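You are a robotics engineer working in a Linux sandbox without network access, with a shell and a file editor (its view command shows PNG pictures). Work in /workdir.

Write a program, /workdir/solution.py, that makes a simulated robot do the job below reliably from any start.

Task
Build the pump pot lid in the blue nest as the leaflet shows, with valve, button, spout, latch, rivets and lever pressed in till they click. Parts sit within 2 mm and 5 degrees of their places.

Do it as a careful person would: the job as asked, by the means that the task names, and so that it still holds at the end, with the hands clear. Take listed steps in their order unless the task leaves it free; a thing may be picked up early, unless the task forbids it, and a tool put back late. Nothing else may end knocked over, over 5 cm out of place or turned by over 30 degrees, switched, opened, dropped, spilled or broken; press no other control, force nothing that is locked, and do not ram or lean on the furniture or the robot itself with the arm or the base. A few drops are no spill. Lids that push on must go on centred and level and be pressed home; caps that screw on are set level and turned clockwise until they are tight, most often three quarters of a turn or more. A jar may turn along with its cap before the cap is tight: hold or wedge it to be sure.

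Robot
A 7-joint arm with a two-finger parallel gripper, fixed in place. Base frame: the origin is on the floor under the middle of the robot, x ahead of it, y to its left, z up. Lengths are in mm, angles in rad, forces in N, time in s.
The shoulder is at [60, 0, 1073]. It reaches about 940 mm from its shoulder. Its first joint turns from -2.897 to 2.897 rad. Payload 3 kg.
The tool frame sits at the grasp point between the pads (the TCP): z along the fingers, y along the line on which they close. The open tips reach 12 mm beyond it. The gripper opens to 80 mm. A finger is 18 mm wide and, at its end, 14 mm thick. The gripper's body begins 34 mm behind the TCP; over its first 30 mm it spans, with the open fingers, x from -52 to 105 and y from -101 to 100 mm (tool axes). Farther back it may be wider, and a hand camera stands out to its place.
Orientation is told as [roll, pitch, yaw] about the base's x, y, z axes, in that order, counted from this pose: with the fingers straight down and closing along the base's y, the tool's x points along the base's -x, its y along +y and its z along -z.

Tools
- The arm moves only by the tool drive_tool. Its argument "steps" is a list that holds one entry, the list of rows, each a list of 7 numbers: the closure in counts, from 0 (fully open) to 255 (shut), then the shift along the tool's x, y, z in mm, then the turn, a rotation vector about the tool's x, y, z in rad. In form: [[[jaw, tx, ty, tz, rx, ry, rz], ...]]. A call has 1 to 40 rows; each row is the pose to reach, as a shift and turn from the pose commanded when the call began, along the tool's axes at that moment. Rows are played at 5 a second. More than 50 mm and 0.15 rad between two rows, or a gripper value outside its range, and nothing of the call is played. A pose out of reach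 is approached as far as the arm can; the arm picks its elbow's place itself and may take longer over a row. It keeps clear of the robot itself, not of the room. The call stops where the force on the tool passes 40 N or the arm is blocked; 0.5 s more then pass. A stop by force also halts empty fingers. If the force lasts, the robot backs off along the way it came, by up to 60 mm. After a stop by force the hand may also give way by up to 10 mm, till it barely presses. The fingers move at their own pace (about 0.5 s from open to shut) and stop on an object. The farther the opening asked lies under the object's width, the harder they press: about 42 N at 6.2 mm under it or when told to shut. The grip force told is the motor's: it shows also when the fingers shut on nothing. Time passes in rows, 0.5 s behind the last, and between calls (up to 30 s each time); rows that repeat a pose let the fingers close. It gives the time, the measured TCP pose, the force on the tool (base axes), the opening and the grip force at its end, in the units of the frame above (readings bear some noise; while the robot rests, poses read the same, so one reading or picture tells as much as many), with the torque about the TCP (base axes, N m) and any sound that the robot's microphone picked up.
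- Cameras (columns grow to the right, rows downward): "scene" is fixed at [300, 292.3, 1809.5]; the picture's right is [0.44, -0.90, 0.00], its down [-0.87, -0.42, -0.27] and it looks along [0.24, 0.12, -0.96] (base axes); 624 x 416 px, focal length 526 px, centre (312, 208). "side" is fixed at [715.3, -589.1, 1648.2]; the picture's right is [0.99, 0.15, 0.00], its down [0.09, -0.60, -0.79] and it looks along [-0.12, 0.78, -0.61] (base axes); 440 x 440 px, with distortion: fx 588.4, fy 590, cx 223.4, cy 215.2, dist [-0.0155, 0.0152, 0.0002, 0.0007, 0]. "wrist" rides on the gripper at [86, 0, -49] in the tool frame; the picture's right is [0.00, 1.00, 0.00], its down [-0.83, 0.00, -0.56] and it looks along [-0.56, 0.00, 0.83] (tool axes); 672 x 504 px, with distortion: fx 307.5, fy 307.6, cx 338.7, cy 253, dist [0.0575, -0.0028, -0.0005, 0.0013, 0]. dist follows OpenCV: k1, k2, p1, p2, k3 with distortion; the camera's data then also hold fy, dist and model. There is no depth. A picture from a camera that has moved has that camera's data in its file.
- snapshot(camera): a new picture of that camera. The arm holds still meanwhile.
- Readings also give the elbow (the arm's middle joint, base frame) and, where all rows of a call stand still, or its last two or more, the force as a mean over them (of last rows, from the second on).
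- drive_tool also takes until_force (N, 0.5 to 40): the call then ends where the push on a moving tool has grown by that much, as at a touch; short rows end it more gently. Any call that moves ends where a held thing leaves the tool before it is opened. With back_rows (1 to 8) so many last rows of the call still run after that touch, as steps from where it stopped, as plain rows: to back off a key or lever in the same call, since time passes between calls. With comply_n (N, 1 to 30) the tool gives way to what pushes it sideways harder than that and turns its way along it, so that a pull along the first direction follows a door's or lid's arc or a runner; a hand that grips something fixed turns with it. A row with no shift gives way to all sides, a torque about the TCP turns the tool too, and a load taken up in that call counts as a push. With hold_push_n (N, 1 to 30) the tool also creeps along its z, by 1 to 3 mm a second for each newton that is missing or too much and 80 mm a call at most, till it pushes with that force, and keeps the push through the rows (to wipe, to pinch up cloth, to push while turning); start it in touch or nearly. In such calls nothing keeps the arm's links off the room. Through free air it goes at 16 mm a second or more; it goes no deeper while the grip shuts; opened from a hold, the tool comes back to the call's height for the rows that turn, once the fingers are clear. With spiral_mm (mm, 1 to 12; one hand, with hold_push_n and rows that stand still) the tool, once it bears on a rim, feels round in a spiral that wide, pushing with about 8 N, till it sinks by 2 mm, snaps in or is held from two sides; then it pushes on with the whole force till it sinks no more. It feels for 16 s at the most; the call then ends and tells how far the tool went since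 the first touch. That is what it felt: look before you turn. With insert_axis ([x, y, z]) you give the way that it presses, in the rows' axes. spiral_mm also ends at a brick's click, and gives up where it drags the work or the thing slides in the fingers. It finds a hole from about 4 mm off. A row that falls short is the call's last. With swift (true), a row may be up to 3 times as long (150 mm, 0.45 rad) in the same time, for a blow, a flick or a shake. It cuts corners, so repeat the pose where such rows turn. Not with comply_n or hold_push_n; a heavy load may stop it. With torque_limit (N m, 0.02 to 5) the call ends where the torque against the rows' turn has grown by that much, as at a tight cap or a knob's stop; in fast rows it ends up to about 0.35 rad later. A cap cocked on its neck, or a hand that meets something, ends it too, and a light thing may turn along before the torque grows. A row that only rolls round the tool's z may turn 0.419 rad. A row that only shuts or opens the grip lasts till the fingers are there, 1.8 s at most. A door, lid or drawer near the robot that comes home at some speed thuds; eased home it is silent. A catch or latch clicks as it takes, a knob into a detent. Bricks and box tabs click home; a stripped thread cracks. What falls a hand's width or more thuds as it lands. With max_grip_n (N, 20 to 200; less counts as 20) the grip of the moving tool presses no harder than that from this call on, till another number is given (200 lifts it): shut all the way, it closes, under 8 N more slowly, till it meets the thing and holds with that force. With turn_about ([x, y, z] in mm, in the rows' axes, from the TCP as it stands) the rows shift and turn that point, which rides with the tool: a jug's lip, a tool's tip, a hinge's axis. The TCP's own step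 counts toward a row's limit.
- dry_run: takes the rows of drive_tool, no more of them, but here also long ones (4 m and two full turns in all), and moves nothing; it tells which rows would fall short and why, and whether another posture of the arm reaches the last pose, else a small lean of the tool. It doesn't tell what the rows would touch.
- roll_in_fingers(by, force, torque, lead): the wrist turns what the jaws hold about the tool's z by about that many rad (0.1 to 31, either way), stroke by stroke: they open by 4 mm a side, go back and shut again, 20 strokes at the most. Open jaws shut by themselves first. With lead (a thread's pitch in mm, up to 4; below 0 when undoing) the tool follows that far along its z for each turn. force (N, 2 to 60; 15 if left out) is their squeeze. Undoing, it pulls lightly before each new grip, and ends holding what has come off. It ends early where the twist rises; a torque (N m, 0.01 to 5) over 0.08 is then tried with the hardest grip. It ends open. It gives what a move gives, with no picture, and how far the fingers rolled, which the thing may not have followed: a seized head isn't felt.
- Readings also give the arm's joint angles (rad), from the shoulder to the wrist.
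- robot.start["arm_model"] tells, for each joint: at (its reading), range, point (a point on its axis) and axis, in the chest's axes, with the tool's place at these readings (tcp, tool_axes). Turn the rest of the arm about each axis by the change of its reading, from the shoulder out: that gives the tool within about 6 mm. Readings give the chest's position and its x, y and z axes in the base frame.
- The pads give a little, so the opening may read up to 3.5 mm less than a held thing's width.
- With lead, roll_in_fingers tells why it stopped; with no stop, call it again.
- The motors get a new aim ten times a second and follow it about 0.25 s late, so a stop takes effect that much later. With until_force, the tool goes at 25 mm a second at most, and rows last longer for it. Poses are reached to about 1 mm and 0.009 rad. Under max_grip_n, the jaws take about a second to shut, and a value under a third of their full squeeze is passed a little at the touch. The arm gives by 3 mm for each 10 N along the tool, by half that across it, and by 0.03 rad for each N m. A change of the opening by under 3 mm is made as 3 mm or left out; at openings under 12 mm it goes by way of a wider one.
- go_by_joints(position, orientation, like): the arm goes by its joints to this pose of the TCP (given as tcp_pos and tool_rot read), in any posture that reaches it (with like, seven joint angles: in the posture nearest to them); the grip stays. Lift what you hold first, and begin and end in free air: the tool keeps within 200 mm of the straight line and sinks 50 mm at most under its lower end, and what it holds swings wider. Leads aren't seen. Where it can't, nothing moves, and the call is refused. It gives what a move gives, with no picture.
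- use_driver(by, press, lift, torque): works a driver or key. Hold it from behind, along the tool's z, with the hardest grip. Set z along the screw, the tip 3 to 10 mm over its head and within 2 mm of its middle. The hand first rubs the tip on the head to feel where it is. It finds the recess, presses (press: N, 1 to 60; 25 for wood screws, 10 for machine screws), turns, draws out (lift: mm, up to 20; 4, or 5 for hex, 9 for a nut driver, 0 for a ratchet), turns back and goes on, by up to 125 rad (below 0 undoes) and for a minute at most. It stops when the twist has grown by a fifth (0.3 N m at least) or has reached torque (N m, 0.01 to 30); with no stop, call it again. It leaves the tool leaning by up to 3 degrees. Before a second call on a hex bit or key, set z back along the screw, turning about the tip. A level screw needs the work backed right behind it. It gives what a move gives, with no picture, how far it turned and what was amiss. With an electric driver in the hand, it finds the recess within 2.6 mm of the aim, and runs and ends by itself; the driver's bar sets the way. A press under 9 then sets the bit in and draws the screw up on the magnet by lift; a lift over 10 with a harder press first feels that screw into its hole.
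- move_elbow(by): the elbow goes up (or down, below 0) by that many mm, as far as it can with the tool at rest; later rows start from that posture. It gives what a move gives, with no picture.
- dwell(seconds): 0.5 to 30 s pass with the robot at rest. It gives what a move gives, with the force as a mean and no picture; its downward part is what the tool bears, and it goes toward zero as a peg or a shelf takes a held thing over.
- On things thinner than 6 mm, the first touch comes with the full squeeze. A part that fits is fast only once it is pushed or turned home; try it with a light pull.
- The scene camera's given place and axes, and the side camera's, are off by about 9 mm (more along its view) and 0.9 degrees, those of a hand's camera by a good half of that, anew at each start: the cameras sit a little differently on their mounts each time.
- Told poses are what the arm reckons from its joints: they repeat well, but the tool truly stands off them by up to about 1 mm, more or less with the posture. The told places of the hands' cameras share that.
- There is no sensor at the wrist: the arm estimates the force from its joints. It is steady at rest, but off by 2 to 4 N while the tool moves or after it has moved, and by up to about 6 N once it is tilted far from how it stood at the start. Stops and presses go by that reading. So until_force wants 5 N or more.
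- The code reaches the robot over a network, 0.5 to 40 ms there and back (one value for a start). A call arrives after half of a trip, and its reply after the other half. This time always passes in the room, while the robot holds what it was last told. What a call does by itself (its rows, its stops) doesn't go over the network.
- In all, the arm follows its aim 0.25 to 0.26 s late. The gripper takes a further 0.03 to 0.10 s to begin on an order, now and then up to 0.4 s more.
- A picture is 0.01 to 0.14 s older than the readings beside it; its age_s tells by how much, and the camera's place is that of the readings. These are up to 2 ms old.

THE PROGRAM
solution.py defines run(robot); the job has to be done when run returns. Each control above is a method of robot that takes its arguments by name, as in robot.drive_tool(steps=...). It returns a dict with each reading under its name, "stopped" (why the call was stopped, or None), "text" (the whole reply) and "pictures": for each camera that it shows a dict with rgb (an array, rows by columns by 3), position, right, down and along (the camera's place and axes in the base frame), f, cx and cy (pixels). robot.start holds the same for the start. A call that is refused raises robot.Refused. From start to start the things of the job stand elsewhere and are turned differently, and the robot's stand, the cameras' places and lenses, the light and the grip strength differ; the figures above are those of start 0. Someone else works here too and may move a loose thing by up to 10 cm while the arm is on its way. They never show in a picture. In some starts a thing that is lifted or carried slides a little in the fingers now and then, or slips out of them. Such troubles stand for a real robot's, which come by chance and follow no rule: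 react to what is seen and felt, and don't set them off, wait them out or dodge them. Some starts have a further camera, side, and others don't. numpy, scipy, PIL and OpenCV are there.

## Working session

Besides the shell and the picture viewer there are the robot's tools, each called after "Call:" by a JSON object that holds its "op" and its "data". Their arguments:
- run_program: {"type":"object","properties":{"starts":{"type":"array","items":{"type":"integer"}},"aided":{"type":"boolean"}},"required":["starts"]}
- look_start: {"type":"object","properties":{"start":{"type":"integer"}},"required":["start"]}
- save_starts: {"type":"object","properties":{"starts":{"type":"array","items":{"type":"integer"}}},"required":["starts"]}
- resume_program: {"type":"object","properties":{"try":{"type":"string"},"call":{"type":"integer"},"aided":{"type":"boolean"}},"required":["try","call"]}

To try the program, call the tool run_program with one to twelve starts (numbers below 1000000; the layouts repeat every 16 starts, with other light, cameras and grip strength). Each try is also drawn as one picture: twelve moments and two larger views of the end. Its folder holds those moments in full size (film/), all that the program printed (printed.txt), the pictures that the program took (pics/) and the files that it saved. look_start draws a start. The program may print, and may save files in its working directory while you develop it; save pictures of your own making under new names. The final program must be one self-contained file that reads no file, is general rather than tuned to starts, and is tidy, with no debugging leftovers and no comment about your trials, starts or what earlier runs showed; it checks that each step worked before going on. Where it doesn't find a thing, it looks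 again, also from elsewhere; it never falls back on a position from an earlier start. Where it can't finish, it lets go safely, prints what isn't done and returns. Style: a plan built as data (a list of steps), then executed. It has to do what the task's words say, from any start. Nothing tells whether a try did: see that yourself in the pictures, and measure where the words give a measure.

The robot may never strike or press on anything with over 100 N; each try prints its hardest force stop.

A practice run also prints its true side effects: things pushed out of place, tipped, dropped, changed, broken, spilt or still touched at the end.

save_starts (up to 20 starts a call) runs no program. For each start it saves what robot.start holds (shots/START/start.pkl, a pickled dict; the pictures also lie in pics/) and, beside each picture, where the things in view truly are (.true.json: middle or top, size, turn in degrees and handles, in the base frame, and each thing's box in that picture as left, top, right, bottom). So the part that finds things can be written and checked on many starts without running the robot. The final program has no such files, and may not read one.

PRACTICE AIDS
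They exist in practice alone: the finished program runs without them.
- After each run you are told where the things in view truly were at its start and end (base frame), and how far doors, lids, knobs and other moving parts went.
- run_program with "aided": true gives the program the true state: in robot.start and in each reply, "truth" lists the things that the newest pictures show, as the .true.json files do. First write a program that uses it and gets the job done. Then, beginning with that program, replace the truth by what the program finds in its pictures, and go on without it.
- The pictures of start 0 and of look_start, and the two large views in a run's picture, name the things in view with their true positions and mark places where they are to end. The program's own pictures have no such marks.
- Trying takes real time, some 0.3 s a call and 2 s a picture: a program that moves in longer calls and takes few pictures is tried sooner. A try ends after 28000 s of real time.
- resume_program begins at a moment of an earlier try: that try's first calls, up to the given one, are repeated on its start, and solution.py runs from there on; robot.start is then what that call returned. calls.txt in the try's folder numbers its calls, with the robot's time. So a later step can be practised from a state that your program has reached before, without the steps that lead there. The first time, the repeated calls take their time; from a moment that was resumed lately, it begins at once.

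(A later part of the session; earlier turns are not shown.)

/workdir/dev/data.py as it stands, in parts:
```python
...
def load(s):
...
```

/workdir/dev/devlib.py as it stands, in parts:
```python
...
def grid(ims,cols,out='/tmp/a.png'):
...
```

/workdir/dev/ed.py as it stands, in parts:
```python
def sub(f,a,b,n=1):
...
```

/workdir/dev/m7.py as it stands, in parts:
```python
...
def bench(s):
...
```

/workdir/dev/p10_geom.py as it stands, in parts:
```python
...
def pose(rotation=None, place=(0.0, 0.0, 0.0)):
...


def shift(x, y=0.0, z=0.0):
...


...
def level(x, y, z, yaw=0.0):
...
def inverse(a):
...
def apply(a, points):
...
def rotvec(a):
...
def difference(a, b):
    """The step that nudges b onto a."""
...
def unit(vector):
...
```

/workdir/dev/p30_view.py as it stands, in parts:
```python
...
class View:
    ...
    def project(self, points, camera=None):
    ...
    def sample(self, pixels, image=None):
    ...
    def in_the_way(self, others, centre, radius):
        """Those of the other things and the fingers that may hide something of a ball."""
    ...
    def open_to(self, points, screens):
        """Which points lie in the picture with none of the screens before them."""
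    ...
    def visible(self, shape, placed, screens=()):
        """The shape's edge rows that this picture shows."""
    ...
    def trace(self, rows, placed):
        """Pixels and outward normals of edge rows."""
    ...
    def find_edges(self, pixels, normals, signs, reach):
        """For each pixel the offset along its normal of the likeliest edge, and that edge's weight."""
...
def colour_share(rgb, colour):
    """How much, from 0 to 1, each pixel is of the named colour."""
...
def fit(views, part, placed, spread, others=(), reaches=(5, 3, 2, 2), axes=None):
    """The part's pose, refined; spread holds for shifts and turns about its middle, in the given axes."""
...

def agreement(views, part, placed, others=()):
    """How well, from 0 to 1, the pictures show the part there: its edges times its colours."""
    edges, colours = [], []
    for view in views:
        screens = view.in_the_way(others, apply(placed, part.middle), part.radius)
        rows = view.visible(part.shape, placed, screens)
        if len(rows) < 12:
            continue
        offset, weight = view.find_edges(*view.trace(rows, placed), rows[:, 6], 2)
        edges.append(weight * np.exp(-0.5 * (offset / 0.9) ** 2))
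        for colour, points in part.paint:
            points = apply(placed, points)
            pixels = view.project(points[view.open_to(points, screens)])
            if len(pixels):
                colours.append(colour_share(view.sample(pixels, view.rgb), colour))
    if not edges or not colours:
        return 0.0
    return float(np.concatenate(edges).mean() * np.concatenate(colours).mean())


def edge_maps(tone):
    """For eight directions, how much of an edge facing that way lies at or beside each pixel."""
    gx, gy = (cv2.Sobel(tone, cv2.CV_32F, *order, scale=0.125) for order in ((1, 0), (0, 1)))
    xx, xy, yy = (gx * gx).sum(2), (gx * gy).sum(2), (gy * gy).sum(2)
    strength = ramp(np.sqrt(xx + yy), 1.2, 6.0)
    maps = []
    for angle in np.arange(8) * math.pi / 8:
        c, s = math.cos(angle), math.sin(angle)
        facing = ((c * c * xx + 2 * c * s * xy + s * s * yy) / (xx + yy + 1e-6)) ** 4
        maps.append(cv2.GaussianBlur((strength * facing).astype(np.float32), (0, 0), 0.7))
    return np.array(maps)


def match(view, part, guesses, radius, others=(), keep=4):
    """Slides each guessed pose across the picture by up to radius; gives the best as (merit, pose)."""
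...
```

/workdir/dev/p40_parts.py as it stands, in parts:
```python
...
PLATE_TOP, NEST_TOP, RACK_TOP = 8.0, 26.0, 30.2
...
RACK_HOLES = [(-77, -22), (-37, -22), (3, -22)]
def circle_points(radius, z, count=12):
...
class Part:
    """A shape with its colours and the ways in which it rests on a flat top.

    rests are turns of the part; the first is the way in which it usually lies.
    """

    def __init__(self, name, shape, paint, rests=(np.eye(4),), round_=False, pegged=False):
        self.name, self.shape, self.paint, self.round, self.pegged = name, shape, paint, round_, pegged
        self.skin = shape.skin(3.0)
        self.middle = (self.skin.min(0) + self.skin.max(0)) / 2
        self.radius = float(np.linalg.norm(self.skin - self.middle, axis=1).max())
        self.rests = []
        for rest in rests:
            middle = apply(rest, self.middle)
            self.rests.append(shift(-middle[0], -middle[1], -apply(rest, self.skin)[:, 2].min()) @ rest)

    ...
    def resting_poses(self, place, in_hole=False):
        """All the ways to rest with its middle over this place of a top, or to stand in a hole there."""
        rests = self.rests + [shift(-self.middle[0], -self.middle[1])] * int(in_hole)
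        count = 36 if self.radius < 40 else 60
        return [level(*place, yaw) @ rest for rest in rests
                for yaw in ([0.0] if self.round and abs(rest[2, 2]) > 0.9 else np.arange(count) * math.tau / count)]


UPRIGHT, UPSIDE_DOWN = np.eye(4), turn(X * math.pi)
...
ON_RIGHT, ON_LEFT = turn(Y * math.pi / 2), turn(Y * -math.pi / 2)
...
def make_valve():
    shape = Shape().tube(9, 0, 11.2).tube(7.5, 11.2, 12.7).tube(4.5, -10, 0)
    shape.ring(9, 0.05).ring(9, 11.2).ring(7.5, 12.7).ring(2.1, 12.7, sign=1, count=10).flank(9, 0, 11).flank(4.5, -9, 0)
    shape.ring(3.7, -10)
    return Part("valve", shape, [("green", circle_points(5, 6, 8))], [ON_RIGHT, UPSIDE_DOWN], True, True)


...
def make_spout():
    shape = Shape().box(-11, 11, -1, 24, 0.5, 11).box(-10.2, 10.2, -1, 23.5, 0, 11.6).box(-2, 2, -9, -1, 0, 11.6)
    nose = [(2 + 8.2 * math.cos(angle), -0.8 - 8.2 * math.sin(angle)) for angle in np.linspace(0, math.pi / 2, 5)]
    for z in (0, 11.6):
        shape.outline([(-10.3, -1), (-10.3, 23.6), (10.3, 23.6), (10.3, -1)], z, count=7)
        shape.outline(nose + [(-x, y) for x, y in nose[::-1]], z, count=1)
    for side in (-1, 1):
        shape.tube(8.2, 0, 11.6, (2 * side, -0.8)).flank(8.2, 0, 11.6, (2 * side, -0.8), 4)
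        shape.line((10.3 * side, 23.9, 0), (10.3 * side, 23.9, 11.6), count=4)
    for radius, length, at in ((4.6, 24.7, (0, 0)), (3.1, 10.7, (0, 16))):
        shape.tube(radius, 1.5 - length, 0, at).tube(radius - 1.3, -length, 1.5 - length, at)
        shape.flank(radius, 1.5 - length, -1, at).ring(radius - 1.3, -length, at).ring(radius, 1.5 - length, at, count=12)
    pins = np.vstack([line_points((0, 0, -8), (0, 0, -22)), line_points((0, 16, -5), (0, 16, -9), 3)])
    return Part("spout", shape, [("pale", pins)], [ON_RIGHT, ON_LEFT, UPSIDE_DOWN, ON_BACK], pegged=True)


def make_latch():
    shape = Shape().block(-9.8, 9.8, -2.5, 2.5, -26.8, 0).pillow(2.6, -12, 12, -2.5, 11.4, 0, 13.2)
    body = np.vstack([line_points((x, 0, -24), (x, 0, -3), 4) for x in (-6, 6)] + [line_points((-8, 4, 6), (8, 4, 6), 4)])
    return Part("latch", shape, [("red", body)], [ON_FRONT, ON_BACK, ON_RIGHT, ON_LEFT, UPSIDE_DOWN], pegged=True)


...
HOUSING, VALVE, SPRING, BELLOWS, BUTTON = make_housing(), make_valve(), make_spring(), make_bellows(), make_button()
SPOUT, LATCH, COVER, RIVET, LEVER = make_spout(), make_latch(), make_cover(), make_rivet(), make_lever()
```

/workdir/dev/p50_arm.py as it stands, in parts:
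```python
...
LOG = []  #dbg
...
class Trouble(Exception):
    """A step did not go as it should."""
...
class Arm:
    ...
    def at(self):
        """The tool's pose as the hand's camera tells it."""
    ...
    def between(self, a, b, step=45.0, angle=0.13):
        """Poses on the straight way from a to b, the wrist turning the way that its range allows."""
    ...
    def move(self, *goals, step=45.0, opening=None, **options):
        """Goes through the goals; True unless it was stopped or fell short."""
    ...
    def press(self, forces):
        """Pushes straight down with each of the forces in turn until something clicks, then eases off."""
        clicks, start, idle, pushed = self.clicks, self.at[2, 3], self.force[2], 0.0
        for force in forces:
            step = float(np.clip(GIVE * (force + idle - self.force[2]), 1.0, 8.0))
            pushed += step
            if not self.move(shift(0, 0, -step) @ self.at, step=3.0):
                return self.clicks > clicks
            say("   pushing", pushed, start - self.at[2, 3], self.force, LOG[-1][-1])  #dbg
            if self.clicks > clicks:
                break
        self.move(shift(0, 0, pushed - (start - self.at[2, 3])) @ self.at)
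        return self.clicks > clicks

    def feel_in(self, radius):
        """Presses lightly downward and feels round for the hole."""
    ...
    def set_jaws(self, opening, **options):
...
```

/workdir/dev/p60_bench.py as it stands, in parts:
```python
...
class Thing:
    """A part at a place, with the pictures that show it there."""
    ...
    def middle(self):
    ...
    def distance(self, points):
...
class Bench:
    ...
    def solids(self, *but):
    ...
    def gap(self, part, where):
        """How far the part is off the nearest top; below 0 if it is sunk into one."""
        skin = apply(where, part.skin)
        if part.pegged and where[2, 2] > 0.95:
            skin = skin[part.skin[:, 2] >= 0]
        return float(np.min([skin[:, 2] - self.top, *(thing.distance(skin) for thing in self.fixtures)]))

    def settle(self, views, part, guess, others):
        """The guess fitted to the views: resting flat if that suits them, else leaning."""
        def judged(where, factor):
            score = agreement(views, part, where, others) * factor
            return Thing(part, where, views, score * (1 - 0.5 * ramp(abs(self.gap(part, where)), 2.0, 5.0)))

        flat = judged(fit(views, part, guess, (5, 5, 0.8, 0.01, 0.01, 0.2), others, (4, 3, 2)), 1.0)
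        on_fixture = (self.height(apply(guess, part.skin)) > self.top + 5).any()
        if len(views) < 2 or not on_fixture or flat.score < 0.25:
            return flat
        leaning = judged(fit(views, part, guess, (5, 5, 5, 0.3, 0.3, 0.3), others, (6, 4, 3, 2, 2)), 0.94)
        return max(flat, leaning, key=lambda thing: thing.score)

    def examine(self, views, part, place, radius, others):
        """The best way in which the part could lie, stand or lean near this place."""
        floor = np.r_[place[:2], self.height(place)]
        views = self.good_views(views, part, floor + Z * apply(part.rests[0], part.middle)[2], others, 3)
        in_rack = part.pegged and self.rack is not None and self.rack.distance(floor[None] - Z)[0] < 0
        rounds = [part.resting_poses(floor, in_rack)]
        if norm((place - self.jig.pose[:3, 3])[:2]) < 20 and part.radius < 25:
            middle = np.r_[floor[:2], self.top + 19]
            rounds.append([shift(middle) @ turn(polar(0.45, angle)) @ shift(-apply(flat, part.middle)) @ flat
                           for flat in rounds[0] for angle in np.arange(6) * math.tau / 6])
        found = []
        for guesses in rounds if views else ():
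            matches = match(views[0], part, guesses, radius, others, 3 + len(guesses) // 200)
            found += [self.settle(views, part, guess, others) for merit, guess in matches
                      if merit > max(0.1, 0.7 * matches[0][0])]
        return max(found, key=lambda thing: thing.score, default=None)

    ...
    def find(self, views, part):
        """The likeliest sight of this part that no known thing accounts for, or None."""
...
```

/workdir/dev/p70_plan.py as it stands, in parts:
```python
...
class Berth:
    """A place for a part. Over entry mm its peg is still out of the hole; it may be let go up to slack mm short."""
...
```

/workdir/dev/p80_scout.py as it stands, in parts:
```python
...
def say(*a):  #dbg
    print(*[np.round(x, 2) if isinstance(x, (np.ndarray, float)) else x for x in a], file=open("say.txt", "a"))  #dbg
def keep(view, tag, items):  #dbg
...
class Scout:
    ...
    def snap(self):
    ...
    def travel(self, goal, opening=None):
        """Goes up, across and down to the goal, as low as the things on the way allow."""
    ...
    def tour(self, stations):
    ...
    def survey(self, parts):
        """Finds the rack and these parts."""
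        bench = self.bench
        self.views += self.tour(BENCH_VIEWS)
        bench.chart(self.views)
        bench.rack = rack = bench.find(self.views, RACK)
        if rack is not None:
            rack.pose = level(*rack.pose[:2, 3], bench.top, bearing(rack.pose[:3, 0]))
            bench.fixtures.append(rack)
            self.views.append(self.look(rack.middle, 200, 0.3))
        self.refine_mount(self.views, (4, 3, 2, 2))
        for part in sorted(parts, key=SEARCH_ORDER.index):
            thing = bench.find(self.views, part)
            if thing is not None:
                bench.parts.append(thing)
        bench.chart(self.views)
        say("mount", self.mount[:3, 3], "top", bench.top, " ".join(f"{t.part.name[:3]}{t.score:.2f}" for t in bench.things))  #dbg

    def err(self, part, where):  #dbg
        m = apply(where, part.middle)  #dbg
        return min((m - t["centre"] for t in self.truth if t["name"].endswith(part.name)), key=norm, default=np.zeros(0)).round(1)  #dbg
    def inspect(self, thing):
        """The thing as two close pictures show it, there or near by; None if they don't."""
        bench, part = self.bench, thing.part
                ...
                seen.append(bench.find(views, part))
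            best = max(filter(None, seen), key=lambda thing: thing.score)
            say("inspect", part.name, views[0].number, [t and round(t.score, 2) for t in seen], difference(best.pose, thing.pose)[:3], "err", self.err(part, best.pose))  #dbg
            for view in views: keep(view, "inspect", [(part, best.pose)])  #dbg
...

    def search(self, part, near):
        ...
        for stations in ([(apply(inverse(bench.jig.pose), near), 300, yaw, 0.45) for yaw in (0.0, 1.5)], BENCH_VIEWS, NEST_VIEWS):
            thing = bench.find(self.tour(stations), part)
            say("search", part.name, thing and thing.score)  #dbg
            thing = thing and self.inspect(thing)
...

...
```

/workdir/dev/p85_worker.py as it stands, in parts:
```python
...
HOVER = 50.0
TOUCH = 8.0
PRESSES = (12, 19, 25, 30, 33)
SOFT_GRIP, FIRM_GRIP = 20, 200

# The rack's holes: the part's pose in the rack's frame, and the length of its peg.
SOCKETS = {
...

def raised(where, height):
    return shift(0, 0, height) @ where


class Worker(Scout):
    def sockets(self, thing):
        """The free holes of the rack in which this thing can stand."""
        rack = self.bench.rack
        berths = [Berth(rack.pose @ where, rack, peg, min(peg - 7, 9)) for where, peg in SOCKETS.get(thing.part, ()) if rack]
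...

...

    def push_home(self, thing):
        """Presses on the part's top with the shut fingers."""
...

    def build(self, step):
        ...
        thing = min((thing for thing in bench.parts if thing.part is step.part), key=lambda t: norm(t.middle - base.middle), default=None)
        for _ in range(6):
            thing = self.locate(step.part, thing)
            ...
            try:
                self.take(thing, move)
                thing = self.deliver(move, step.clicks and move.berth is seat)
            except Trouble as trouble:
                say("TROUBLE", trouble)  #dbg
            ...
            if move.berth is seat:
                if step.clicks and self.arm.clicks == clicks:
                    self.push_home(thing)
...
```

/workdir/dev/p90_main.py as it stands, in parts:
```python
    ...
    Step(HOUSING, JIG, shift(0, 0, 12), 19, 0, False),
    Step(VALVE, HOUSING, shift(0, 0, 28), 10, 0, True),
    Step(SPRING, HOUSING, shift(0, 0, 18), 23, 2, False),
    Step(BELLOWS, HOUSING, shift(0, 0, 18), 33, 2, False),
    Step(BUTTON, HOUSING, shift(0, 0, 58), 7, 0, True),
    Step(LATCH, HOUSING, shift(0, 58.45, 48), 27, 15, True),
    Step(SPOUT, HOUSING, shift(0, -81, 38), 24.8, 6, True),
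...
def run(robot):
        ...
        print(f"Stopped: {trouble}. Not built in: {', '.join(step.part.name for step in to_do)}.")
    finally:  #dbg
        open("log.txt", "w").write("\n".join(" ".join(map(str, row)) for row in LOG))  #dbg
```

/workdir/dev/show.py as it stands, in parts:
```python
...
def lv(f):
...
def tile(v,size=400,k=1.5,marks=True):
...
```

```bash
cd /workdir/runs; sed 's/  */ /g; s/\[ /[/g; s/np.float64//g' 009_start5/say.txt | cut -c1-260 | grep -v -E "hover|over|base" | sed -n 26,56p; sed 's/  */ /g; s/\[ /[/g; s/np.float64//g' 009_start11/say.txt | tail -9 | cut -c1-200
```

```text
 grip 55.2 56 [0.69 0.22 0.03]
 load 30 0.23 [0.45 0.06 0.5 0. -0.01 0. ] err [0.2 -1.5 3.4]
 down 3.74 [0.57 0.28] [0.4 -2.4 5.4] []
 SEATED bellows 31 0.72 [-0.13 -0.33 0.04] tilt 1.15 yaw 0.0 click 0 err [-0.2 -1.1 -0.5]
inspect button 33 [(0.6), (0.62), (0.62)] [0.12 -0.61 0.09] err [0.9 -1.5 0.9]
 move 0.17 w 50 lean 5 5 short 0.0 SEAT
 grip 48.8 50 [-0.18 0.08 -0.03]
 load 36 0.45 [0.29 0.25 -0.05 -0.01 -0.02 -0. ] err [0.4 -1. 1. ]
 down 3.06 [-0.01 0.72] [0.9 1.5 2.1] ['stopped in row 5: touch']
 pushing 4.8 0.6 [0.1 0.3 10. ] []
 pushing 9.24 1.4 [-1.6 -0.7 15.1] ['heard: snap']
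 pressed 1.76 [1.6 1.9 3. ]
 SEATED button 37 0.67 [0.27 -0.87 1.41] tilt 0.62 yaw 0.0 click 1 err [-0.5 -0.9 0.6]
inspect latch 39 [(0.87)] [-0.38 -0.29 0.23] err [-0. -1.1 0.1]
 move 0.26 w 24 lean 0 0 short 0.0 ASIDE
 grip 23.2 24 [0.21 -0.21 -0.22]
 load 42 0.47 [-0.32 0.21 -0.17 -0. 0. 0. ] err [-1.3 -1.1 2.8]
 down 2.47 [-0.11 0.64] [1.6 0.9 9.4] []
inspect latch 43 [(0.75)] [-0.66 1.23 -2.26] err [-2.3 -0.7 -2.5]
 move 3.74 w 24 lean 45 -45 short 7.32 RACK
 grip 23.2 24 [-0.69 0.29 0.13]
 load 46 0.6 [0.01 -0.13 -0.26 0. -0.01 -0. ] err [2.3 0.3 3.4]
 down 29.83 [0.22 0.2 ] [-1.1 1.7 3.4] ['stopped in row 3: touch']
 FEEL 13.82 [1.72 1.1 ] [0.8 1.8 3.2] ['the tool went since the first touch: [1.8, 1.0, -16.0]', 'stopped in row 2: it sank and bears again, or is held from two sides; the commanded pose is now the measured one']
inspect latch 47 [(0.62), (0.53), (0.68)] [-2.83 -2.84 -0.55] err [-2.8 -3. -10.9]
 move 0.3 w 24 lean 0 0 short 0.0 SEAT
 grip 23.2 24 [0.07 0.24 0.13]
 load 50 0.15 [0.27 -0.01 0.4 -0. 0.01 0. ] err [2.2 1.1 -11.1]
 down 15.99 [-0.15 0.16] [-0.3 0.8 3.5] ['stopped in row 10: touch']
 FEEL 12.06 [6.25 -0.74] [2.1 2.8 6.7] ['the tool went since the first touch: [6.0, -1.2, -3.7]']
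 pushing 4.8 0.6 [3.4 4.2 12.9] []
TROUBLE the spout isn't where it was
inspect spout 77 [(0.74)] [-0.13 -0.27 -0.42] err [-1.2 -0.2 -0.5]
 move 2.77 w 33 lean -26 65 short 6.07 RACK
 hover 79 0.48 [0.32 -0.19 -0.07]
 grip 32.0 33 [-0.25 0.02 0.61]
 load 80 0.5 [-0.26 0.08 -0.14 -0. 0.01 0. ] err [-1.6 0. -1. ]
 base 0.94 [0.32 0.17 0.15 0. 0. -0. ]
 over [-0.03 -0.67 -0.28 -0. 0. 0. ] [0.8 -0.4 0.7]
 down 6.43 [0.47 0.23] [-0.2 1.2 0.6] []
```

```bash
cd /workdir/dev; export OMP_NUM_THREADS=1; S=300 K=1.3 python show.py 009_start5 030 042 043 044 046 047 048 050
```

```text
(no output)
```

View /tmp/a.png

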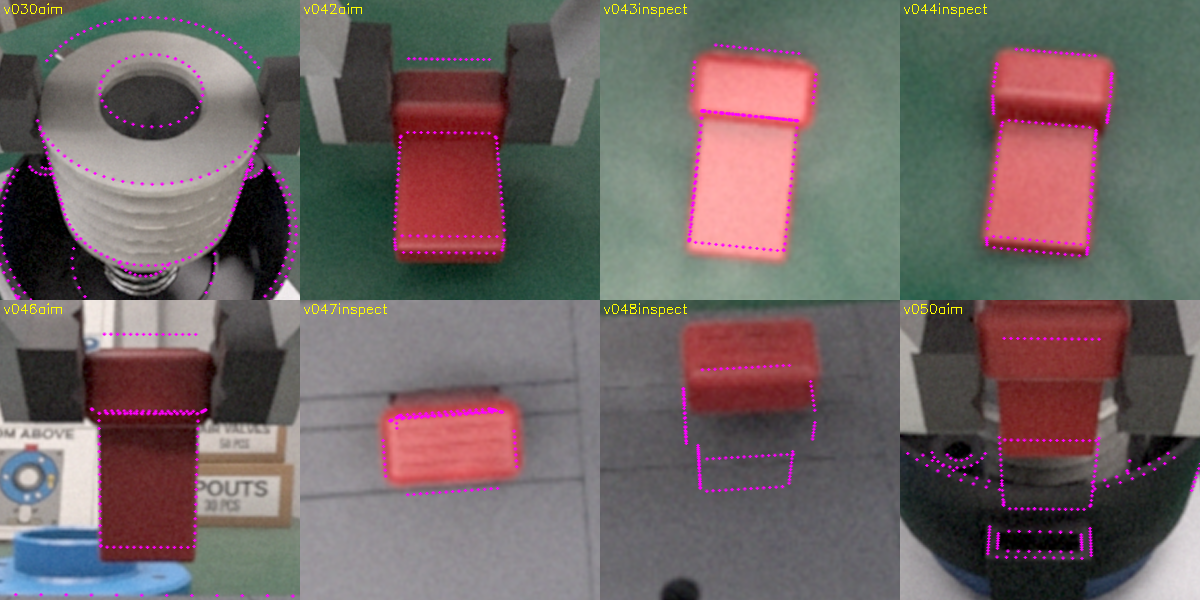

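```bash
cd /workdir/dev; export OMP_NUM_THREADS=1; python - <<'E'
from show import *
run='/workdir/runs/009_start5/'
for x in ('039inspect','040inspect','041hover','043inspect','044inspect','045hover'):
    v=lv(run+f'v{x}.pkl'); T=v.items[0][1]; m=apply(T,LATCH.middle); T=shift(0,0,756.9-m[2])@T
    F=fit([v],LATCH,T,(5,5,.05,.002,.002,.1),(),(8,5,3,2,2)); G=fit([v],LATCH,F,(5,5,5,.002,.002,.1),(),(2,2))
    print(x,apply(F,LATCH.middle).round(2),round(agreement([v],LATCH,F),2),apply(G,LATCH.middle).round(2),'tool',v.tool[:3,3].round(),v.tool[:3,2].round(2),v.o['picture']['age_s'] if hasattr(v,'o') else pickle.load(open(run+f'v{x}.pkl','rb'))['picture'].get('age_s'))
E
grep -n -B6 -A3 "^3[0-9][0-9]" ../runs/009_start5/log.txt | sed -n 1,1p >/dev/null; awk '$1>262 && $1<312' ../runs/009_start5/log.txt | cut -c1-90
```

```text
039inspect [557.02 172.86 756.9 ] 0.92 [557.06 172.83 755.71] tool [513. 179. 841.] [ 0.56 -0.06 -0.83] 0.046
040inspect [556.87 173.03 756.9 ] 0.82 [557.13 172.98 757.32] tool [569. 172. 852.] [-0. -0. -1.] 0.04
041hover [557.22 172.73 756.9 ] 0.78 [557.81 173.06 757.85] tool [545. 168. 814.] [-0.01  0.   -1.  ] 0.042
043inspect [294.63 511.39 756.9 ] 0.8 [294.62 511.38 753.71] tool [251. 506. 841.] [ 0.55  0.06 -0.83] 0.031
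044inspect [296.46 511.29 756.9 ] 0.9 [296.99 511.31 757.73] tool [307. 511. 852.] [-0.  0. -1.] 0.032
045hover [294.27 511.2  756.9 ] 0.67 [294.12 511.22 754.14] tool [278. 511. 816.] [ 0.7   0.   -0.71] 0.034
262.6 [505.8 491.  836.7] [0.9, 1.5, 2.1] 48.8 ['stopped in row 5: touch']
263.6 [506.4 491.3 836.1] [0.1, 0.3, 10.0] 48.8 []
264.5 [506.  491.  835.3] [-1.6, -0.7, 15.1] 48.8 ['heard: snap']
265.3 [505.  490.5 835.4] [1.6, 1.9, 3.0] 48.8 []
266.5 [505.  490.5 834.3] [1.9, 1.7, 0.8] 56.8 []
267.3 [505.1 490.2 869. ] [2.2, -0.4, 0.1] 56.8 []
268.3 [513.4 493.4 918.3] [2.5, 0.4, 0.0] 56.8 []
269.0 [513.3 493.6 918.1] [2.4, 0.4, 0.0] 56.8 []
271.0 [465.9 473.  905.4] [1.9, 0.7, 1.3] 56.8 []
271.7 [466.  472.9 904.9] [1.6, 0.9, 1.4] 56.8 []
273.8 [512.4 177.5 855.3] [2.7, 2.3, 0.2] 56.8 []
274.9 [513.1 178.4 840.8] [2.8, 1.3, 1.3] 56.8 []
275.7 [512.9 178.7 840.9] [2.7, 1.2, 1.3] 56.8 []
277.6 [569.  171.5 851.7] [0.6, 0.3, 0.3] 56.8 []
278.4 [569.  171.3 851.6] [-0.2, 0.2, -0.3] 56.8 []
287.1 [544.4 167.7 814.5] [2.9, -0.1, 0.9] 30.8 []
287.8 [544.4 167.7 814.6] [2.7, -0.3, 0.8] 30.8 []
290.1 [545.6 167.1 772.4] [0.1, 1.5, 0.7] 30.8 []
291.5 [545.7 166.6 764. ] [1.2, 1.6, 0.1] 30.8 []
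292.4 [545.7 166.7 764. ] [0.9, 1.7, 0.8] 23.2 []
294.2 [545.1 166.4 793.8] [1.4, 0.4, -0.7] 23.2 []
294.9 [545.7 166.4 806.4] [1.5, 0.3, -1.2] 23.2 []
297.5 [280.8 509.9 807.7] [0.7, 1.0, -1.6] 23.2 []
299.2 [282.1 509.3 779.3] [0.3, 0.8, 0.8] 23.2 []
299.9 [282.2 509.2 779.3] [0.3, 0.7, 0.8] 23.2 []
300.9 [282.8 510.4 772. ] [1.2, 0.7, 0.4] 23.2 []
302.0 [282.1 510.8 766.6] [2.0, 1.9, 2.5] 23.2 []
302.9 [282.3 510.9 765.9] [1.6, 0.9, 9.4] 23.2 []
304.7 [282.2 510.9 766.1] [2.0, 0.9, 0.7] 30.0 []
305.6 [283.2 509.7 796.6] [1.2, 0.9, 0.4] 30.0 []
307.6 [250.5 505.7 841.6] [3.1, -0.1, 0.4] 30.0 []
308.4 [250.5 505.6 841.4] [3.0, -0.3, 0.1] 30.0 []
310.3 [306.5 511.  851.8] [0.3, 1.0, 0.9] 30.0 []
311.0 [306.5 511.  851.8] [0.8, 0.5, 0.8] 30.0 []
```

```bash
cd /workdir/dev; export OMP_NUM_THREADS=1; python - <<'E'
from show import *
run='/workdir/runs/009_start5/'; ims=[]
for x in ('043inspect','045hover'):
    v=lv(run+f'v{x}.pkl'); T=v.items[0][1]; m=apply(T,LATCH.middle); T=shift(0,0,756.9-m[2])@T
    for dx in (0,2):
        F=fit([v],LATCH,shift(dx,0,0)@T,(5,5,.05,.002,.002,.1),(),(2,2,2)); v.items=[(LATCH,F)]; ims.append(tile(v,320,1.1)); print(x,apply(F,LATCH.middle).round(2),round(agreement([v],LATCH,F),2))
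grid(ims,4)
E
```

```text
043inspect [294.64 511.39 756.9 ] 0.81
043inspect [296.41 511.39 756.9 ] 0.91
045hover [294.27 511.21 756.9 ] 0.67
045hover [296.2  511.19 756.9 ] 0.86
```

```bash
cd /workdir/dev; export OMP_NUM_THREADS=1; python - <<'E'
from ed import *
between('p30_view.py','def agreement(','def edge_maps','''def edge_match(views, part, placed, others=()):
    """How many of the part's edges, from 0 to 1, the pictures show where they should be."""
    marks = []
    for view in views:
        rows = view.visible(part.shape, placed, view.in_the_way(others, apply(placed, part.middle), part.radius))
        if len(rows) >= 12:
            offset, weight = view.find_edges(*view.trace(rows, placed), rows[:, 6], 2)
            marks.append(weight * np.exp(-0.5 * (offset / 0.9) ** 2))
    return float(np.concatenate(marks).mean()) if marks else 0.0


def colour_match(views, part, placed, others=()):
    marks = []
    for view, (colour, points) in itertools.product(views, part.paint):
        points = apply(placed, points)
        points = points[view.open_to(points, view.in_the_way(others, apply(placed, part.middle), part.radius))]
        if len(points):
            marks.append(colour_share(view.sample(view.project(points), view.rgb), colour))
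    return float(np.concatenate(marks).mean()) if marks else 0.0


def agreement(views, part, placed, others=()):
    return edge_match(views, part, placed, others) * colour_match(views, part, placed, others)


def best_fit(views, part, placed, offsets, spread, others=(), axes=None):
    """The best of the fits that begin at the pose or at offsets from it, and its edge match."""
    fits = [fit(views, part, shift(offset) @ placed, spread, others, (3, 2, 2), axes) for offset in (0 * Z, *offsets)]
    scores = [edge_match(views, part, where, others) for where in fits]
    best = np.argmax(np.array(scores) - 0.03 * (np.arange(len(fits)) > 0))
    return fits[best], scores[best]


''')
sub('p40_parts.py','''    rests are turns of the part; the first is the way in which it usually lies.
''','''    rests are turns of the part; the first is the way in which it usually lies.
    peg is its length below its origin, of which proud stays out of the rack's hole.
''')
sub('p40_parts.py','''round_=False, pegged=False):
        self.name, self.shape, self.paint, self.round, self.pegged = name, shape, paint, round_, pegged
''','''round_=False, peg=0.0, proud=0.0):
        self.name, self.shape, self.paint, self.round, self.peg, self.proud = name, shape, paint, round_, peg, proud
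''')
sub('p40_parts.py','[shift(-self.middle[0], -self.middle[1])] * int','[shift(-self.middle[0], -self.middle[1], self.proud)] * int')
sub('p40_parts.py','[ON_RIGHT, UPSIDE_DOWN], True, True)','[ON_RIGHT, UPSIDE_DOWN], True, peg=10)')
sub('p40_parts.py','[ON_RIGHT, UPSIDE_DOWN], True, True)','[ON_RIGHT, UPSIDE_DOWN], True, peg=14.1)')
sub('p40_parts.py','ON_BACK], pegged=True)','ON_BACK], peg=24.7)')
sub('p40_parts.py','ON_LEFT, UPSIDE_DOWN], pegged=True)','ON_LEFT, UPSIDE_DOWN],\n                peg=26.8, proud=10.3)')
sub('p40_parts.py','ON_LEFT, UPSIDE_DOWN], pegged=True)','ON_LEFT, UPSIDE_DOWN], peg=9)')
sub('p60_bench.py','''        if part.pegged and where[2, 2] > 0.95:
            skin = skin[part.skin[:, 2] >= 0]''','''        if part.peg and where[2, 2] > 0.95:
            skin = skin[part.skin[:, 2] >= -part.proud]''')
sub('p60_bench.py','in_rack = part.pegged and','in_rack = part.peg > 0 and')
sub('p60_bench.py','(5, 5, 0.8, 0.01, 0.01, 0.2), others, (4, 3, 2)), 1.0)','(5, 5, 0.4, 0.01, 0.01, 0.2), others, (4, 3, 2)), 1.0)')
sub('p60_bench.py','''    def examine(self''','''    def polish(self, thing):
        """The thing fitted anew from all round its pose, as edges side by side can be mistaken for each other."""
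        where, _ = best_fit(thing.views, thing.part, thing.pose, circle_points(1.6, 0, 4), (2, 2, 0.15, 0.003, 0.003, 0.1),
                            self.solids(thing))
        return Thing(thing.part, where, thing.views, thing.score)

    def examine(self''')
sub('p80_scout.py','''            best = max(filter(None, seen), key=lambda thing: thing.score)
''','''            best = bench.polish(max(filter(None, seen), key=lambda thing: thing.score))
''')
sub('p80_scout.py','[t and round(t.score, 2) for t in seen]','[t and round(float(t.score), 2) for t in seen]')
sub('p80_scout.py','''    def err(self''','''    def dump(self, tag):  #dbg
        b = self.bench  #dbg
        pickle.dump(dict(jig=b.jig.pose, room=b.room, foreign=b.foreign, area=b.area, mount=self.mount, at=self.arm.at, start={k: v for k, v in self.robot.start.items() if k != "pictures"}, fixtures=[(t.part.name, t.pose) for t in b.fixtures], parts=[(t.part.name, t.pose) for t in b.parts]), open(f"state_{tag}.pkl", "wb"))  #dbg
    def err(self''')
sub('p80_scout.py','''        say("mount"''','''        for view in self.views: keep(view, "survey", [])  #dbg
        self.dump("survey")  #dbg
        say("mount"''')
sub('p80_scout.py','''            thing = bench.find(self.tour(stations), part)
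''','''            views = self.tour(stations)
            thing = bench.find(views, part)
            for view in views: keep(view, "search", [])  #dbg
''')
sub('p90_main.py','''    finally:  #dbg
''','''    finally:  #dbg
        worker.dump("end")  #dbg
''')
sub('p90_main.py','shift(0, 58.45, 48), 27, 15','shift(0, 58.3, 54), 21, 10')
sub('p90_main.py','24.8, 6','24.7, 6')
sub('p90_main.py','shift(0, 0, 58)','shift(0, 0, 58.6)')
sub('p90_main.py','shift(0, 0, 28)','shift(0, 0, 28.5)')
between('p85_worker.py',"# The rack's holes",'def raised','''SLIDES = (1.5, 3.0, 4.5, 6.0, 8.0)

# The rack's holes for each part that comes lying down: x, y and yaw.
SOCKETS = {
    RIVET: [(*hole, 0.0) for hole in RACK_HOLES],
    LATCH: [(17, 20, 0.0), (17, 20, math.pi)],
    SPOUT: [(71, -12, 0.0)],
}


''')
between('p85_worker.py','        rack = self.bench.rack','    def push_home','''        rack, part = self.bench.rack, thing.part
        berths = [Berth(rack.pose @ level(x, y, RACK_TOP + part.proud, yaw), rack, part.peg - part.proud, 7.0)
                  for x, y, yaw in SOCKETS.get(part, ()) if rack]
        return [berth for berth in berths
                if all(other.distance(berth.pose[None, :3, 3])[0] > 8 for other in self.bench.parts)]

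    def take(self, thing, move):
        arm, part = self.arm, thing.part
        self.travel(raised(move.source @ move.tool, HOVER), move.hold.opening)
        view, others = self.snap(), self.bench.solids(thing)
        if len(view.visible(part.shape, move.source, view.in_the_way(others, thing.middle, part.radius))) > 20:
            seen = fit([view], part, move.source, (0.3, 0.3, 0.2, 0.003, 0.003, 0.01), others, (3, 2))
            score = edge_match([view], part, seen, others)
            say(" hover", view.number, score, difference(seen, move.source)[:3])  #dbg
            keep(view, "hover", [(part, seen)])  #dbg
            if score < 0.35:
                raise Trouble(f"the {part.name} isn't where it was")
            move.source = seen
        grip = move.source @ move.tool
        if not (arm.move(raised(grip, 8), until_force=TOUCH + 2) and arm.move(grip, step=2.5, until_force=TOUCH)):
            if arm.at[2, 3] > grip[2, 3] + 1.5:
                raise Trouble(f"the fingers met something at the {part.name}")
        arm.set_jaws(0, max_grip_n=SOFT_GRIP if part in (SPRING, BELLOWS) else FIRM_GRIP)
        say(" grip", arm.opening, move.hold.width, difference(arm.at, grip)[:3])  #dbg
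        if not max(0.8, move.hold.width - 4.5) < arm.opening < move.hold.width + 1.5:
            arm.set_jaws(move.hold.opening)
            raise Trouble(f"the fingers didn't get the {part.name}")
        self.bench.parts.remove(thing)
        self.load, self.width = part, arm.opening
        self.held = shift(apply(inverse(arm.at), grip[:3, 3]) * (1, 0, 1)) @ inverse(move.tool)
        arm.move(raised(arm.at, 30), until_force=20)

    def holding(self):
        return self.load is not None and self.arm.opening > max(0.5 * self.width, self.width - 6)

    def let_go(self, where, opening):
        """Opens the fingers and lifts them clear; the part is then expected at this pose."""
        self.bench.parts.append(Thing(self.load, where))
        self.load = None
        self.arm.set_jaws(opening)
        self.arm.move(raised(self.arm.at, 35), until_force=20)
        return self.bench.parts[-1]

    def see_load(self, view, move):
        """Measures how the part sits in the fingers; it may have slid downward at any time since it was taken."""
        if not self.holding():
            raise Trouble(f"the {self.load.name} slipped out")
        part, guess = self.load, view.tool @ self.held
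        ways = [-Z] + [way for way in [-guess[:3, :3] @ move.source[2, :3]] if way[2] > -0.9]
        ways += [unit(sum(ways))] * (len(ways) - 1)
        seen, score = best_fit([view], part, guess, [way * length for way in ways for length in SLIDES],
                               (0.4, 0.3, 0.4, 0.01, 0.02, 0.01), axes=view.tool)
        say(" load", view.number, score, difference(seen, guess)[:3], rotvec(inverse(view.tool) @ seen @ inverse(self.held)), "err", self.err(part, seen))  #dbg
        self.held = inverse(view.tool) @ seen

    def aim(self, move):
        """The part's goal, measured from here."""
        view, base = self.snap(), move.berth.base
        self.see_load(view, move)
        load = view.tool @ self.held
        if base is None:
            keep(view, "aim", [(self.load, load)])  #dbg
            return move.target
        others = [*self.bench.solids(base), (self.load.shape, load)]
        seen = fit([view], base.part, base.pose, (0.4, 0.4, 0.2, 0.002, 0.002, 0.004), others, (3, 2, 2))
        say(" base", edge_match([view], base.part, seen, others), difference(seen, base.pose))  #dbg
        keep(view, "aim", [(self.load, load), (base.part, seen)])  #dbg
        return seen @ inverse(base.pose) @ move.target

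    def lower(self, move):
        """Lowers the part into its berth; gives its pose there, or None if it doesn't go in."""
        arm, berth, target = self.arm, move.berth, move.target

        def tool_at(height):
            return raised(target, height) @ inverse(self.held)

        def is_in():
            height = (arm.at @ self.held)[2, 3] - target[2, 3]
            return berth.base is None or height < max(move.short + 2.5, min(berth.entry - 3, 6))

        self.travel(tool_at(berth.entry + 16))
        target = self.aim(move)
        arm.move(tool_at(berth.entry + 8), until_force=TOUCH)
        arm.move(tool_at(berth.entry + 3), step=2.5, until_force=TOUCH)
        arm.move(tool_at(move.short - 1.5 * (move.short == 0)), step=2.5, until_force=TOUCH)
        say(" down", difference(arm.at, tool_at(0))[:3], arm.force, LOG[-1][-1])  #dbg
        if not is_in() and self.holding():
            arm.feel_in(4)
            say(" FEEL", difference(arm.at, tool_at(0))[:3], arm.force, [l[:60] for l in LOG[-1][-1]])  #dbg
        if is_in():
            return target
        arm.move(raised(arm.at, berth.entry + 10), until_force=20)
        return None

    def carry(self, thing, move, press):
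        """Takes the thing to the move's berth; if that fails, back to where it was. Gives it as it then should be."""
        try:
            self.take(thing, move)
            target = self.lower(move)
            target = self.lower(move) if target is None else target
            if target is None:
                raise Trouble(f"the {thing.part.name} doesn't go in")
            if press and move.short < 1.5 and self.arm.at[2, 2] < -0.95:
                self.arm.press(PRESSES)
                say(" pressed", (self.arm.at @ self.held)[2, 3] - target[2, 3])  #dbg
            return self.let_go(target, move.hold.opening), True
        except Trouble as trouble:
            print(f"Trying again, as {trouble}.")
            say("TROUBLE", trouble)  #dbg
            return (thing if self.load is None else self.put_back(thing, move)), False

    def put_back(self, thing, move):
        where = move.source
        if self.holding():
            self.travel(raised(where, thing.part.peg + 15) @ inverse(self.held))
            self.arm.move(raised(where, 0.5) @ inverse(self.held), step=3.0, until_force=TOUCH)
        if not self.holding():
            below = apply(self.arm.at @ self.held, thing.part.middle)
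            where = level(*below[:2], self.bench.height(below)) @ thing.part.rests[0]
        return self.let_go(where, move.hold.opening)

''')
between('p85_worker.py','            try:\n                self.take(thing, move)\n                thing = self.deliver','                if step.clicks and','''            thing, arrived = self.carry(thing, move, step.clicks and move.berth is seat)
            if arrived and move.berth is seat:
''')
sub('p85_worker.py','for _ in range(6):','for _ in range(8):')
sub('p50_arm.py','''say("   pushing", pushed, start - self.at[2, 3], self.force, LOG[-1][-1])''','''(self.clicks > clicks or force == forces[-1]) and say("   pushing", pushed, start - self.at[2, 3], self.force, LOG[-1][-1])''')
sub('p80_scout.py','''    print(*[np.round(x, 2) if isinstance(x, (np.ndarray, float)) else x for x in a], file=open("say.txt", "a"))  #dbg''','''    print(*[(("[" + " ".join(f"{k:.1f}" if abs(k) > .15 else f"{k:.2f}".replace("0.", ".") for k in x) + "]") if isinstance(x, np.ndarray) else f"{x:.2f}" if isinstance(x, float) else x) for x in a], file=open("say.txt", "a"))  #dbg''')
E
./build.sh
```

```text
1795 ../solution.py
```

Call:
{"op": "run_program", "data": {"starts": [5,0,10,11], "aided": true}}

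```text
start 5: the program ran to its end; ended at 557 s after 360 calls; force stops 0; side effects: none; picture: runs/010_start5/film.png
truly, at the start (base frame, mm): black lid housing middle [313.0, 623.0, 779.0], turned 45.0 degrees; large steel spring middle [160.0, 668.0, 766.0], turned 106.0 degrees; white pump bellows middle [254.0, 766.0, 770.0], turned 103.0 degrees; blue lid cover middle [718.0, 382.0, 764.0], turned 114.0 degrees; green air valve middle [564.0, 317.0, 781.0], turned -45.0 degrees; grey pump button middle [468.0, 613.0, 764.0], turned 117.0 degrees; chrome spout middle [366.0, 420.0, 761.0], turned 133.0 degrees; red thumb latch middle [557.0, 174.0, 757.0], turned -64.0 degrees; white push rivet middle [632.0, 603.0, 756.0], turned -47.0 degrees; white push rivet middle [643.0, 114.0, 756.0], turned 63.0 degrees; white push rivet middle [746.0, 222.0, 756.0], turned 122.0 degrees; yellow lock lever middle [594.0, 285.0, 783.0], turned -45.0 degrees
truly, at the end (base frame, mm): black lid housing middle [496.0, 483.0, 791.0], turned -46.0 degrees; large steel spring middle [507.0, 492.0, 796.0], turned 80.0 degrees; white pump bellows middle [507.0, 492.0, 800.0], turned 69.0 degrees; blue lid cover middle [718.0, 382.0, 764.0], turned 114.0 degrees; green air valve middle [506.0, 492.0, 792.0], turned -30.0 degrees; grey pump button middle [507.0, 492.0, 828.0], turned 157.0 degrees; chrome spout middle [654.0, 196.0, 774.0], turned -45.0 degrees; red thumb latch middle [551.0, 536.0, 809.0], turned -46.0 degrees; white push rivet middle [632.0, 603.0, 756.0], turned -47.0 degrees; white push rivet middle [643.0, 114.0, 756.0], turned 63.0 degrees; white push rivet middle [746.0, 222.0, 756.0], turned 122.0 degrees; yellow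 lock lever middle [594.0, 285.0, 783.0], turned -45.0 degrees; leaflet middle [752.0, 700.0, 883.0], turned -48.0 degrees; box of latches middle [551.0, 1011.0, 835.0], turned -40.0 degrees; box of rivets middle [555.0, 1008.0, 780.0], turned -49.0 degrees; marker pen middle [399.0, 980.0, 759.0], turned -25.0 degrees
Trying again, as the hand was held up on its way.
Stopped: there is no way to take the spout. Not built in: spout, cover, rivet, rivet, rivet, lever.

start 0: the program ran to its end; ended at 292 s after 173 calls; force stops 0; side effects: none; picture: runs/010_start0/film.png
truly, at the start (base frame, mm): black lid housing middle [328.0, 730.0, 779.0], turned 166.0 degrees; large steel spring middle [359.0, 443.0, 766.0], turned 1.0 degrees; white pump bellows middle [409.0, 328.0, 770.0], turned -140.0 degrees; blue lid cover middle [718.0, 424.0, 764.0], turned -154.0 degrees; green air valve middle [600.0, 281.0, 781.0], turned -45.0 degrees; grey pump button middle [491.0, 241.0, 764.0], turned -140.0 degrees; chrome spout middle [552.0, 319.0, 761.0], turned -25.0 degrees; red thumb latch middle [763.0, 143.0, 757.0], turned -166.0 degrees; white push rivet middle [469.0, 562.0, 756.0], turned 108.0 degrees; white push rivet middle [640.0, 120.0, 756.0], turned 111.0 degrees; white push rivet middle [655.0, 303.0, 756.0], turned 32.0 degrees; yellow lock lever middle [630.0, 249.0, 783.0], turned -45.0 degrees
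truly, at the end (base frame, mm): black lid housing middle [531.0, 446.0, 791.0], turned -45.0 degrees; large steel spring middle [541.0, 456.0, 796.0], turned 17.0 degrees; white pump bellows middle [409.0, 328.0, 770.0], turned -140.0 degrees; blue lid cover middle [718.0, 424.0, 764.0], turned -154.0 degrees; green air valve middle [541.0, 456.0, 792.0], turned -83.0 degrees; grey pump button middle [491.0, 241.0, 764.0], turned -140.0 degrees; chrome spout middle [552.0, 319.0, 761.0], turned -25.0 degrees; red thumb latch middle [763.0, 143.0, 757.0], turned -166.0 degrees; white push rivet middle [469.0, 562.0, 756.0], turned 108.0 degrees; white push rivet middle [640.0, 120.0, 756.0], turned 111.0 degrees; white push rivet middle [655.0, 303.0, 756.0], turned 32.0 degrees; yellow lock lever middle [630.0, 249.0, 783.0], turned -45.0 degrees; leaflet middle [789.0, 661.0, 883.0], turned -49.0 degrees; box of air valves middle [1061.0, 488.0, 835.0], turned -39.0 degrees; box of spouts middle [1057.0, 491.0, 780.0], turned -48.0 degrees; box of latches middle [587.0, 976.0, 835.0], turned -40.0 degrees
Stopped: the bellows isn't to be found. Not built in: bellows, button, latch, spout, cover, rivet, rivet, rivet, lever.

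start 10: the program ran to its end; ended at 249 s after 172 calls; force stops 0; side effects: none; picture: runs/010_start10/film.png
truly, at the start (base frame, mm): black lid housing middle [352.0, 730.0, 779.0], turned 44.0 degrees; large steel spring middle [144.0, 706.0, 766.0], turned -78.0 degrees; white pump bellows middle [311.0, 608.0, 770.0], turned -117.0 degrees; blue lid cover middle [597.0, 479.0, 764.0], turned -58.0 degrees; green air valve middle [564.0, 387.0, 781.0], turned -45.0 degrees; grey pump button middle [605.0, 630.0, 764.0], turned 144.0 degrees; chrome spout middle [714.0, 377.0, 761.0], turned -54.0 degrees; red thumb latch middle [672.0, 561.0, 757.0], turned -91.0 degrees; white push rivet middle [456.0, 624.0, 756.0], turned -1.0 degrees; white push rivet middle [450.0, 335.0, 756.0], turned -171.0 degrees; white push rivet middle [679.0, 622.0, 756.0], turned -175.0 degrees; yellow lock lever middle [595.0, 355.0, 783.0], turned -45.0 degrees
truly, at the end (base frame, mm): black lid housing middle [495.0, 552.0, 791.0], turned -45.0 degrees; large steel spring middle [504.0, 562.0, 796.0], turned -70.0 degrees; white pump bellows middle [505.0, 562.0, 800.0], turned -82.0 degrees; blue lid cover middle [597.0, 479.0, 764.0], turned -58.0 degrees; green air valve middle [505.0, 562.0, 792.0], turned -7.0 degrees; grey pump button middle [605.0, 630.0, 764.0], turned 144.0 degrees; chrome spout middle [714.0, 377.0, 761.0], turned -54.0 degrees; red thumb latch middle [672.0, 561.0, 757.0], turned -91.0 degrees; white push rivet middle [456.0, 624.0, 756.0], turned -1.0 degrees; white push rivet middle [450.0, 335.0, 756.0], turned -171.0 degrees; white push rivet middle [679.0, 622.0, 756.0], turned -175.0 degrees; yellow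 lock lever middle [595.0, 355.0, 783.0], turned -45.0 degrees; leaflet middle [732.0, 783.0, 883.0], turned -42.0 degrees; box of air valves middle [1025.0, 594.0, 835.0], turned -39.0 degrees
Trying again, as the spring isn't where it was.
Stopped: there is no way to take the button. Not built in: button, latch, spout, cover, rivet, rivet, rivet, lever.

start 11: the program ran to its end; ended at 680 s after 415 calls; force stops 0; side effects: none; picture: runs/010_start11/film.png
truly, at the start (base frame, mm): black lid housing middle [154.0, 774.0, 779.0], turned -15.0 degrees; large steel spring middle [368.0, 737.0, 766.0], turned -105.0 degrees; white pump bellows middle [278.0, 630.0, 770.0], turned -28.0 degrees; blue lid cover middle [693.0, 403.0, 764.0], turned -73.0 degrees; green air valve middle [494.0, 387.0, 781.0], turned -45.0 degrees; grey pump button middle [311.0, 458.0, 764.0], turned 105.0 degrees; chrome spout middle [544.0, 442.0, 761.0], turned 76.0 degrees; red thumb latch middle [549.0, 553.0, 757.0], turned -3.0 degrees; white push rivet middle [593.0, 361.0, 756.0], turned 98.0 degrees; white push rivet middle [450.0, 270.0, 756.0], turned -88.0 degrees; white push rivet middle [508.0, 516.0, 756.0], turned -171.0 degrees; yellow lock lever middle [524.0, 355.0, 783.0], turned -45.0 degrees
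truly, at the end (base frame, mm): black lid housing middle [426.0, 553.0, 791.0], turned -46.0 degrees; large steel spring middle [436.0, 562.0, 796.0], turned -50.0 degrees; white pump bellows middle [436.0, 563.0, 800.0], turned -33.0 degrees; blue lid cover middle [693.0, 403.0, 764.0], turned -73.0 degrees; green air valve middle [435.0, 562.0, 792.0], turned -31.0 degrees; grey pump button middle [436.0, 563.0, 828.0], turned 82.0 degrees; chrome spout middle [582.0, 267.0, 774.0], turned -46.0 degrees; red thumb latch middle [480.0, 606.0, 809.0], turned -46.0 degrees; white push rivet middle [593.0, 361.0, 756.0], turned 98.0 degrees; white push rivet middle [450.0, 270.0, 756.0], turned -88.0 degrees; white push rivet middle [508.0, 516.0, 756.0], turned -171.0 degrees; yellow lock lever middle [524.0, 355.0, 783.0], turned -45.0 degrees; leaflet middle [673.0, 775.0, 883.0], turned -39.0 degrees; box of air valves middle [955.0, 594.0, 835.0], turned -39.0 degrees; box of spouts middle [951.0, 598.0, 780.0], turned -48.0 degrees; box of latches middle [481.0, 1082.0, 835.0], turned -40.0 degrees
Trying again, as the hand was held up on its way.
Stopped: the spout isn't to be found. Not built in: spout, cover, rivet, rivet, rivet, lever.
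```

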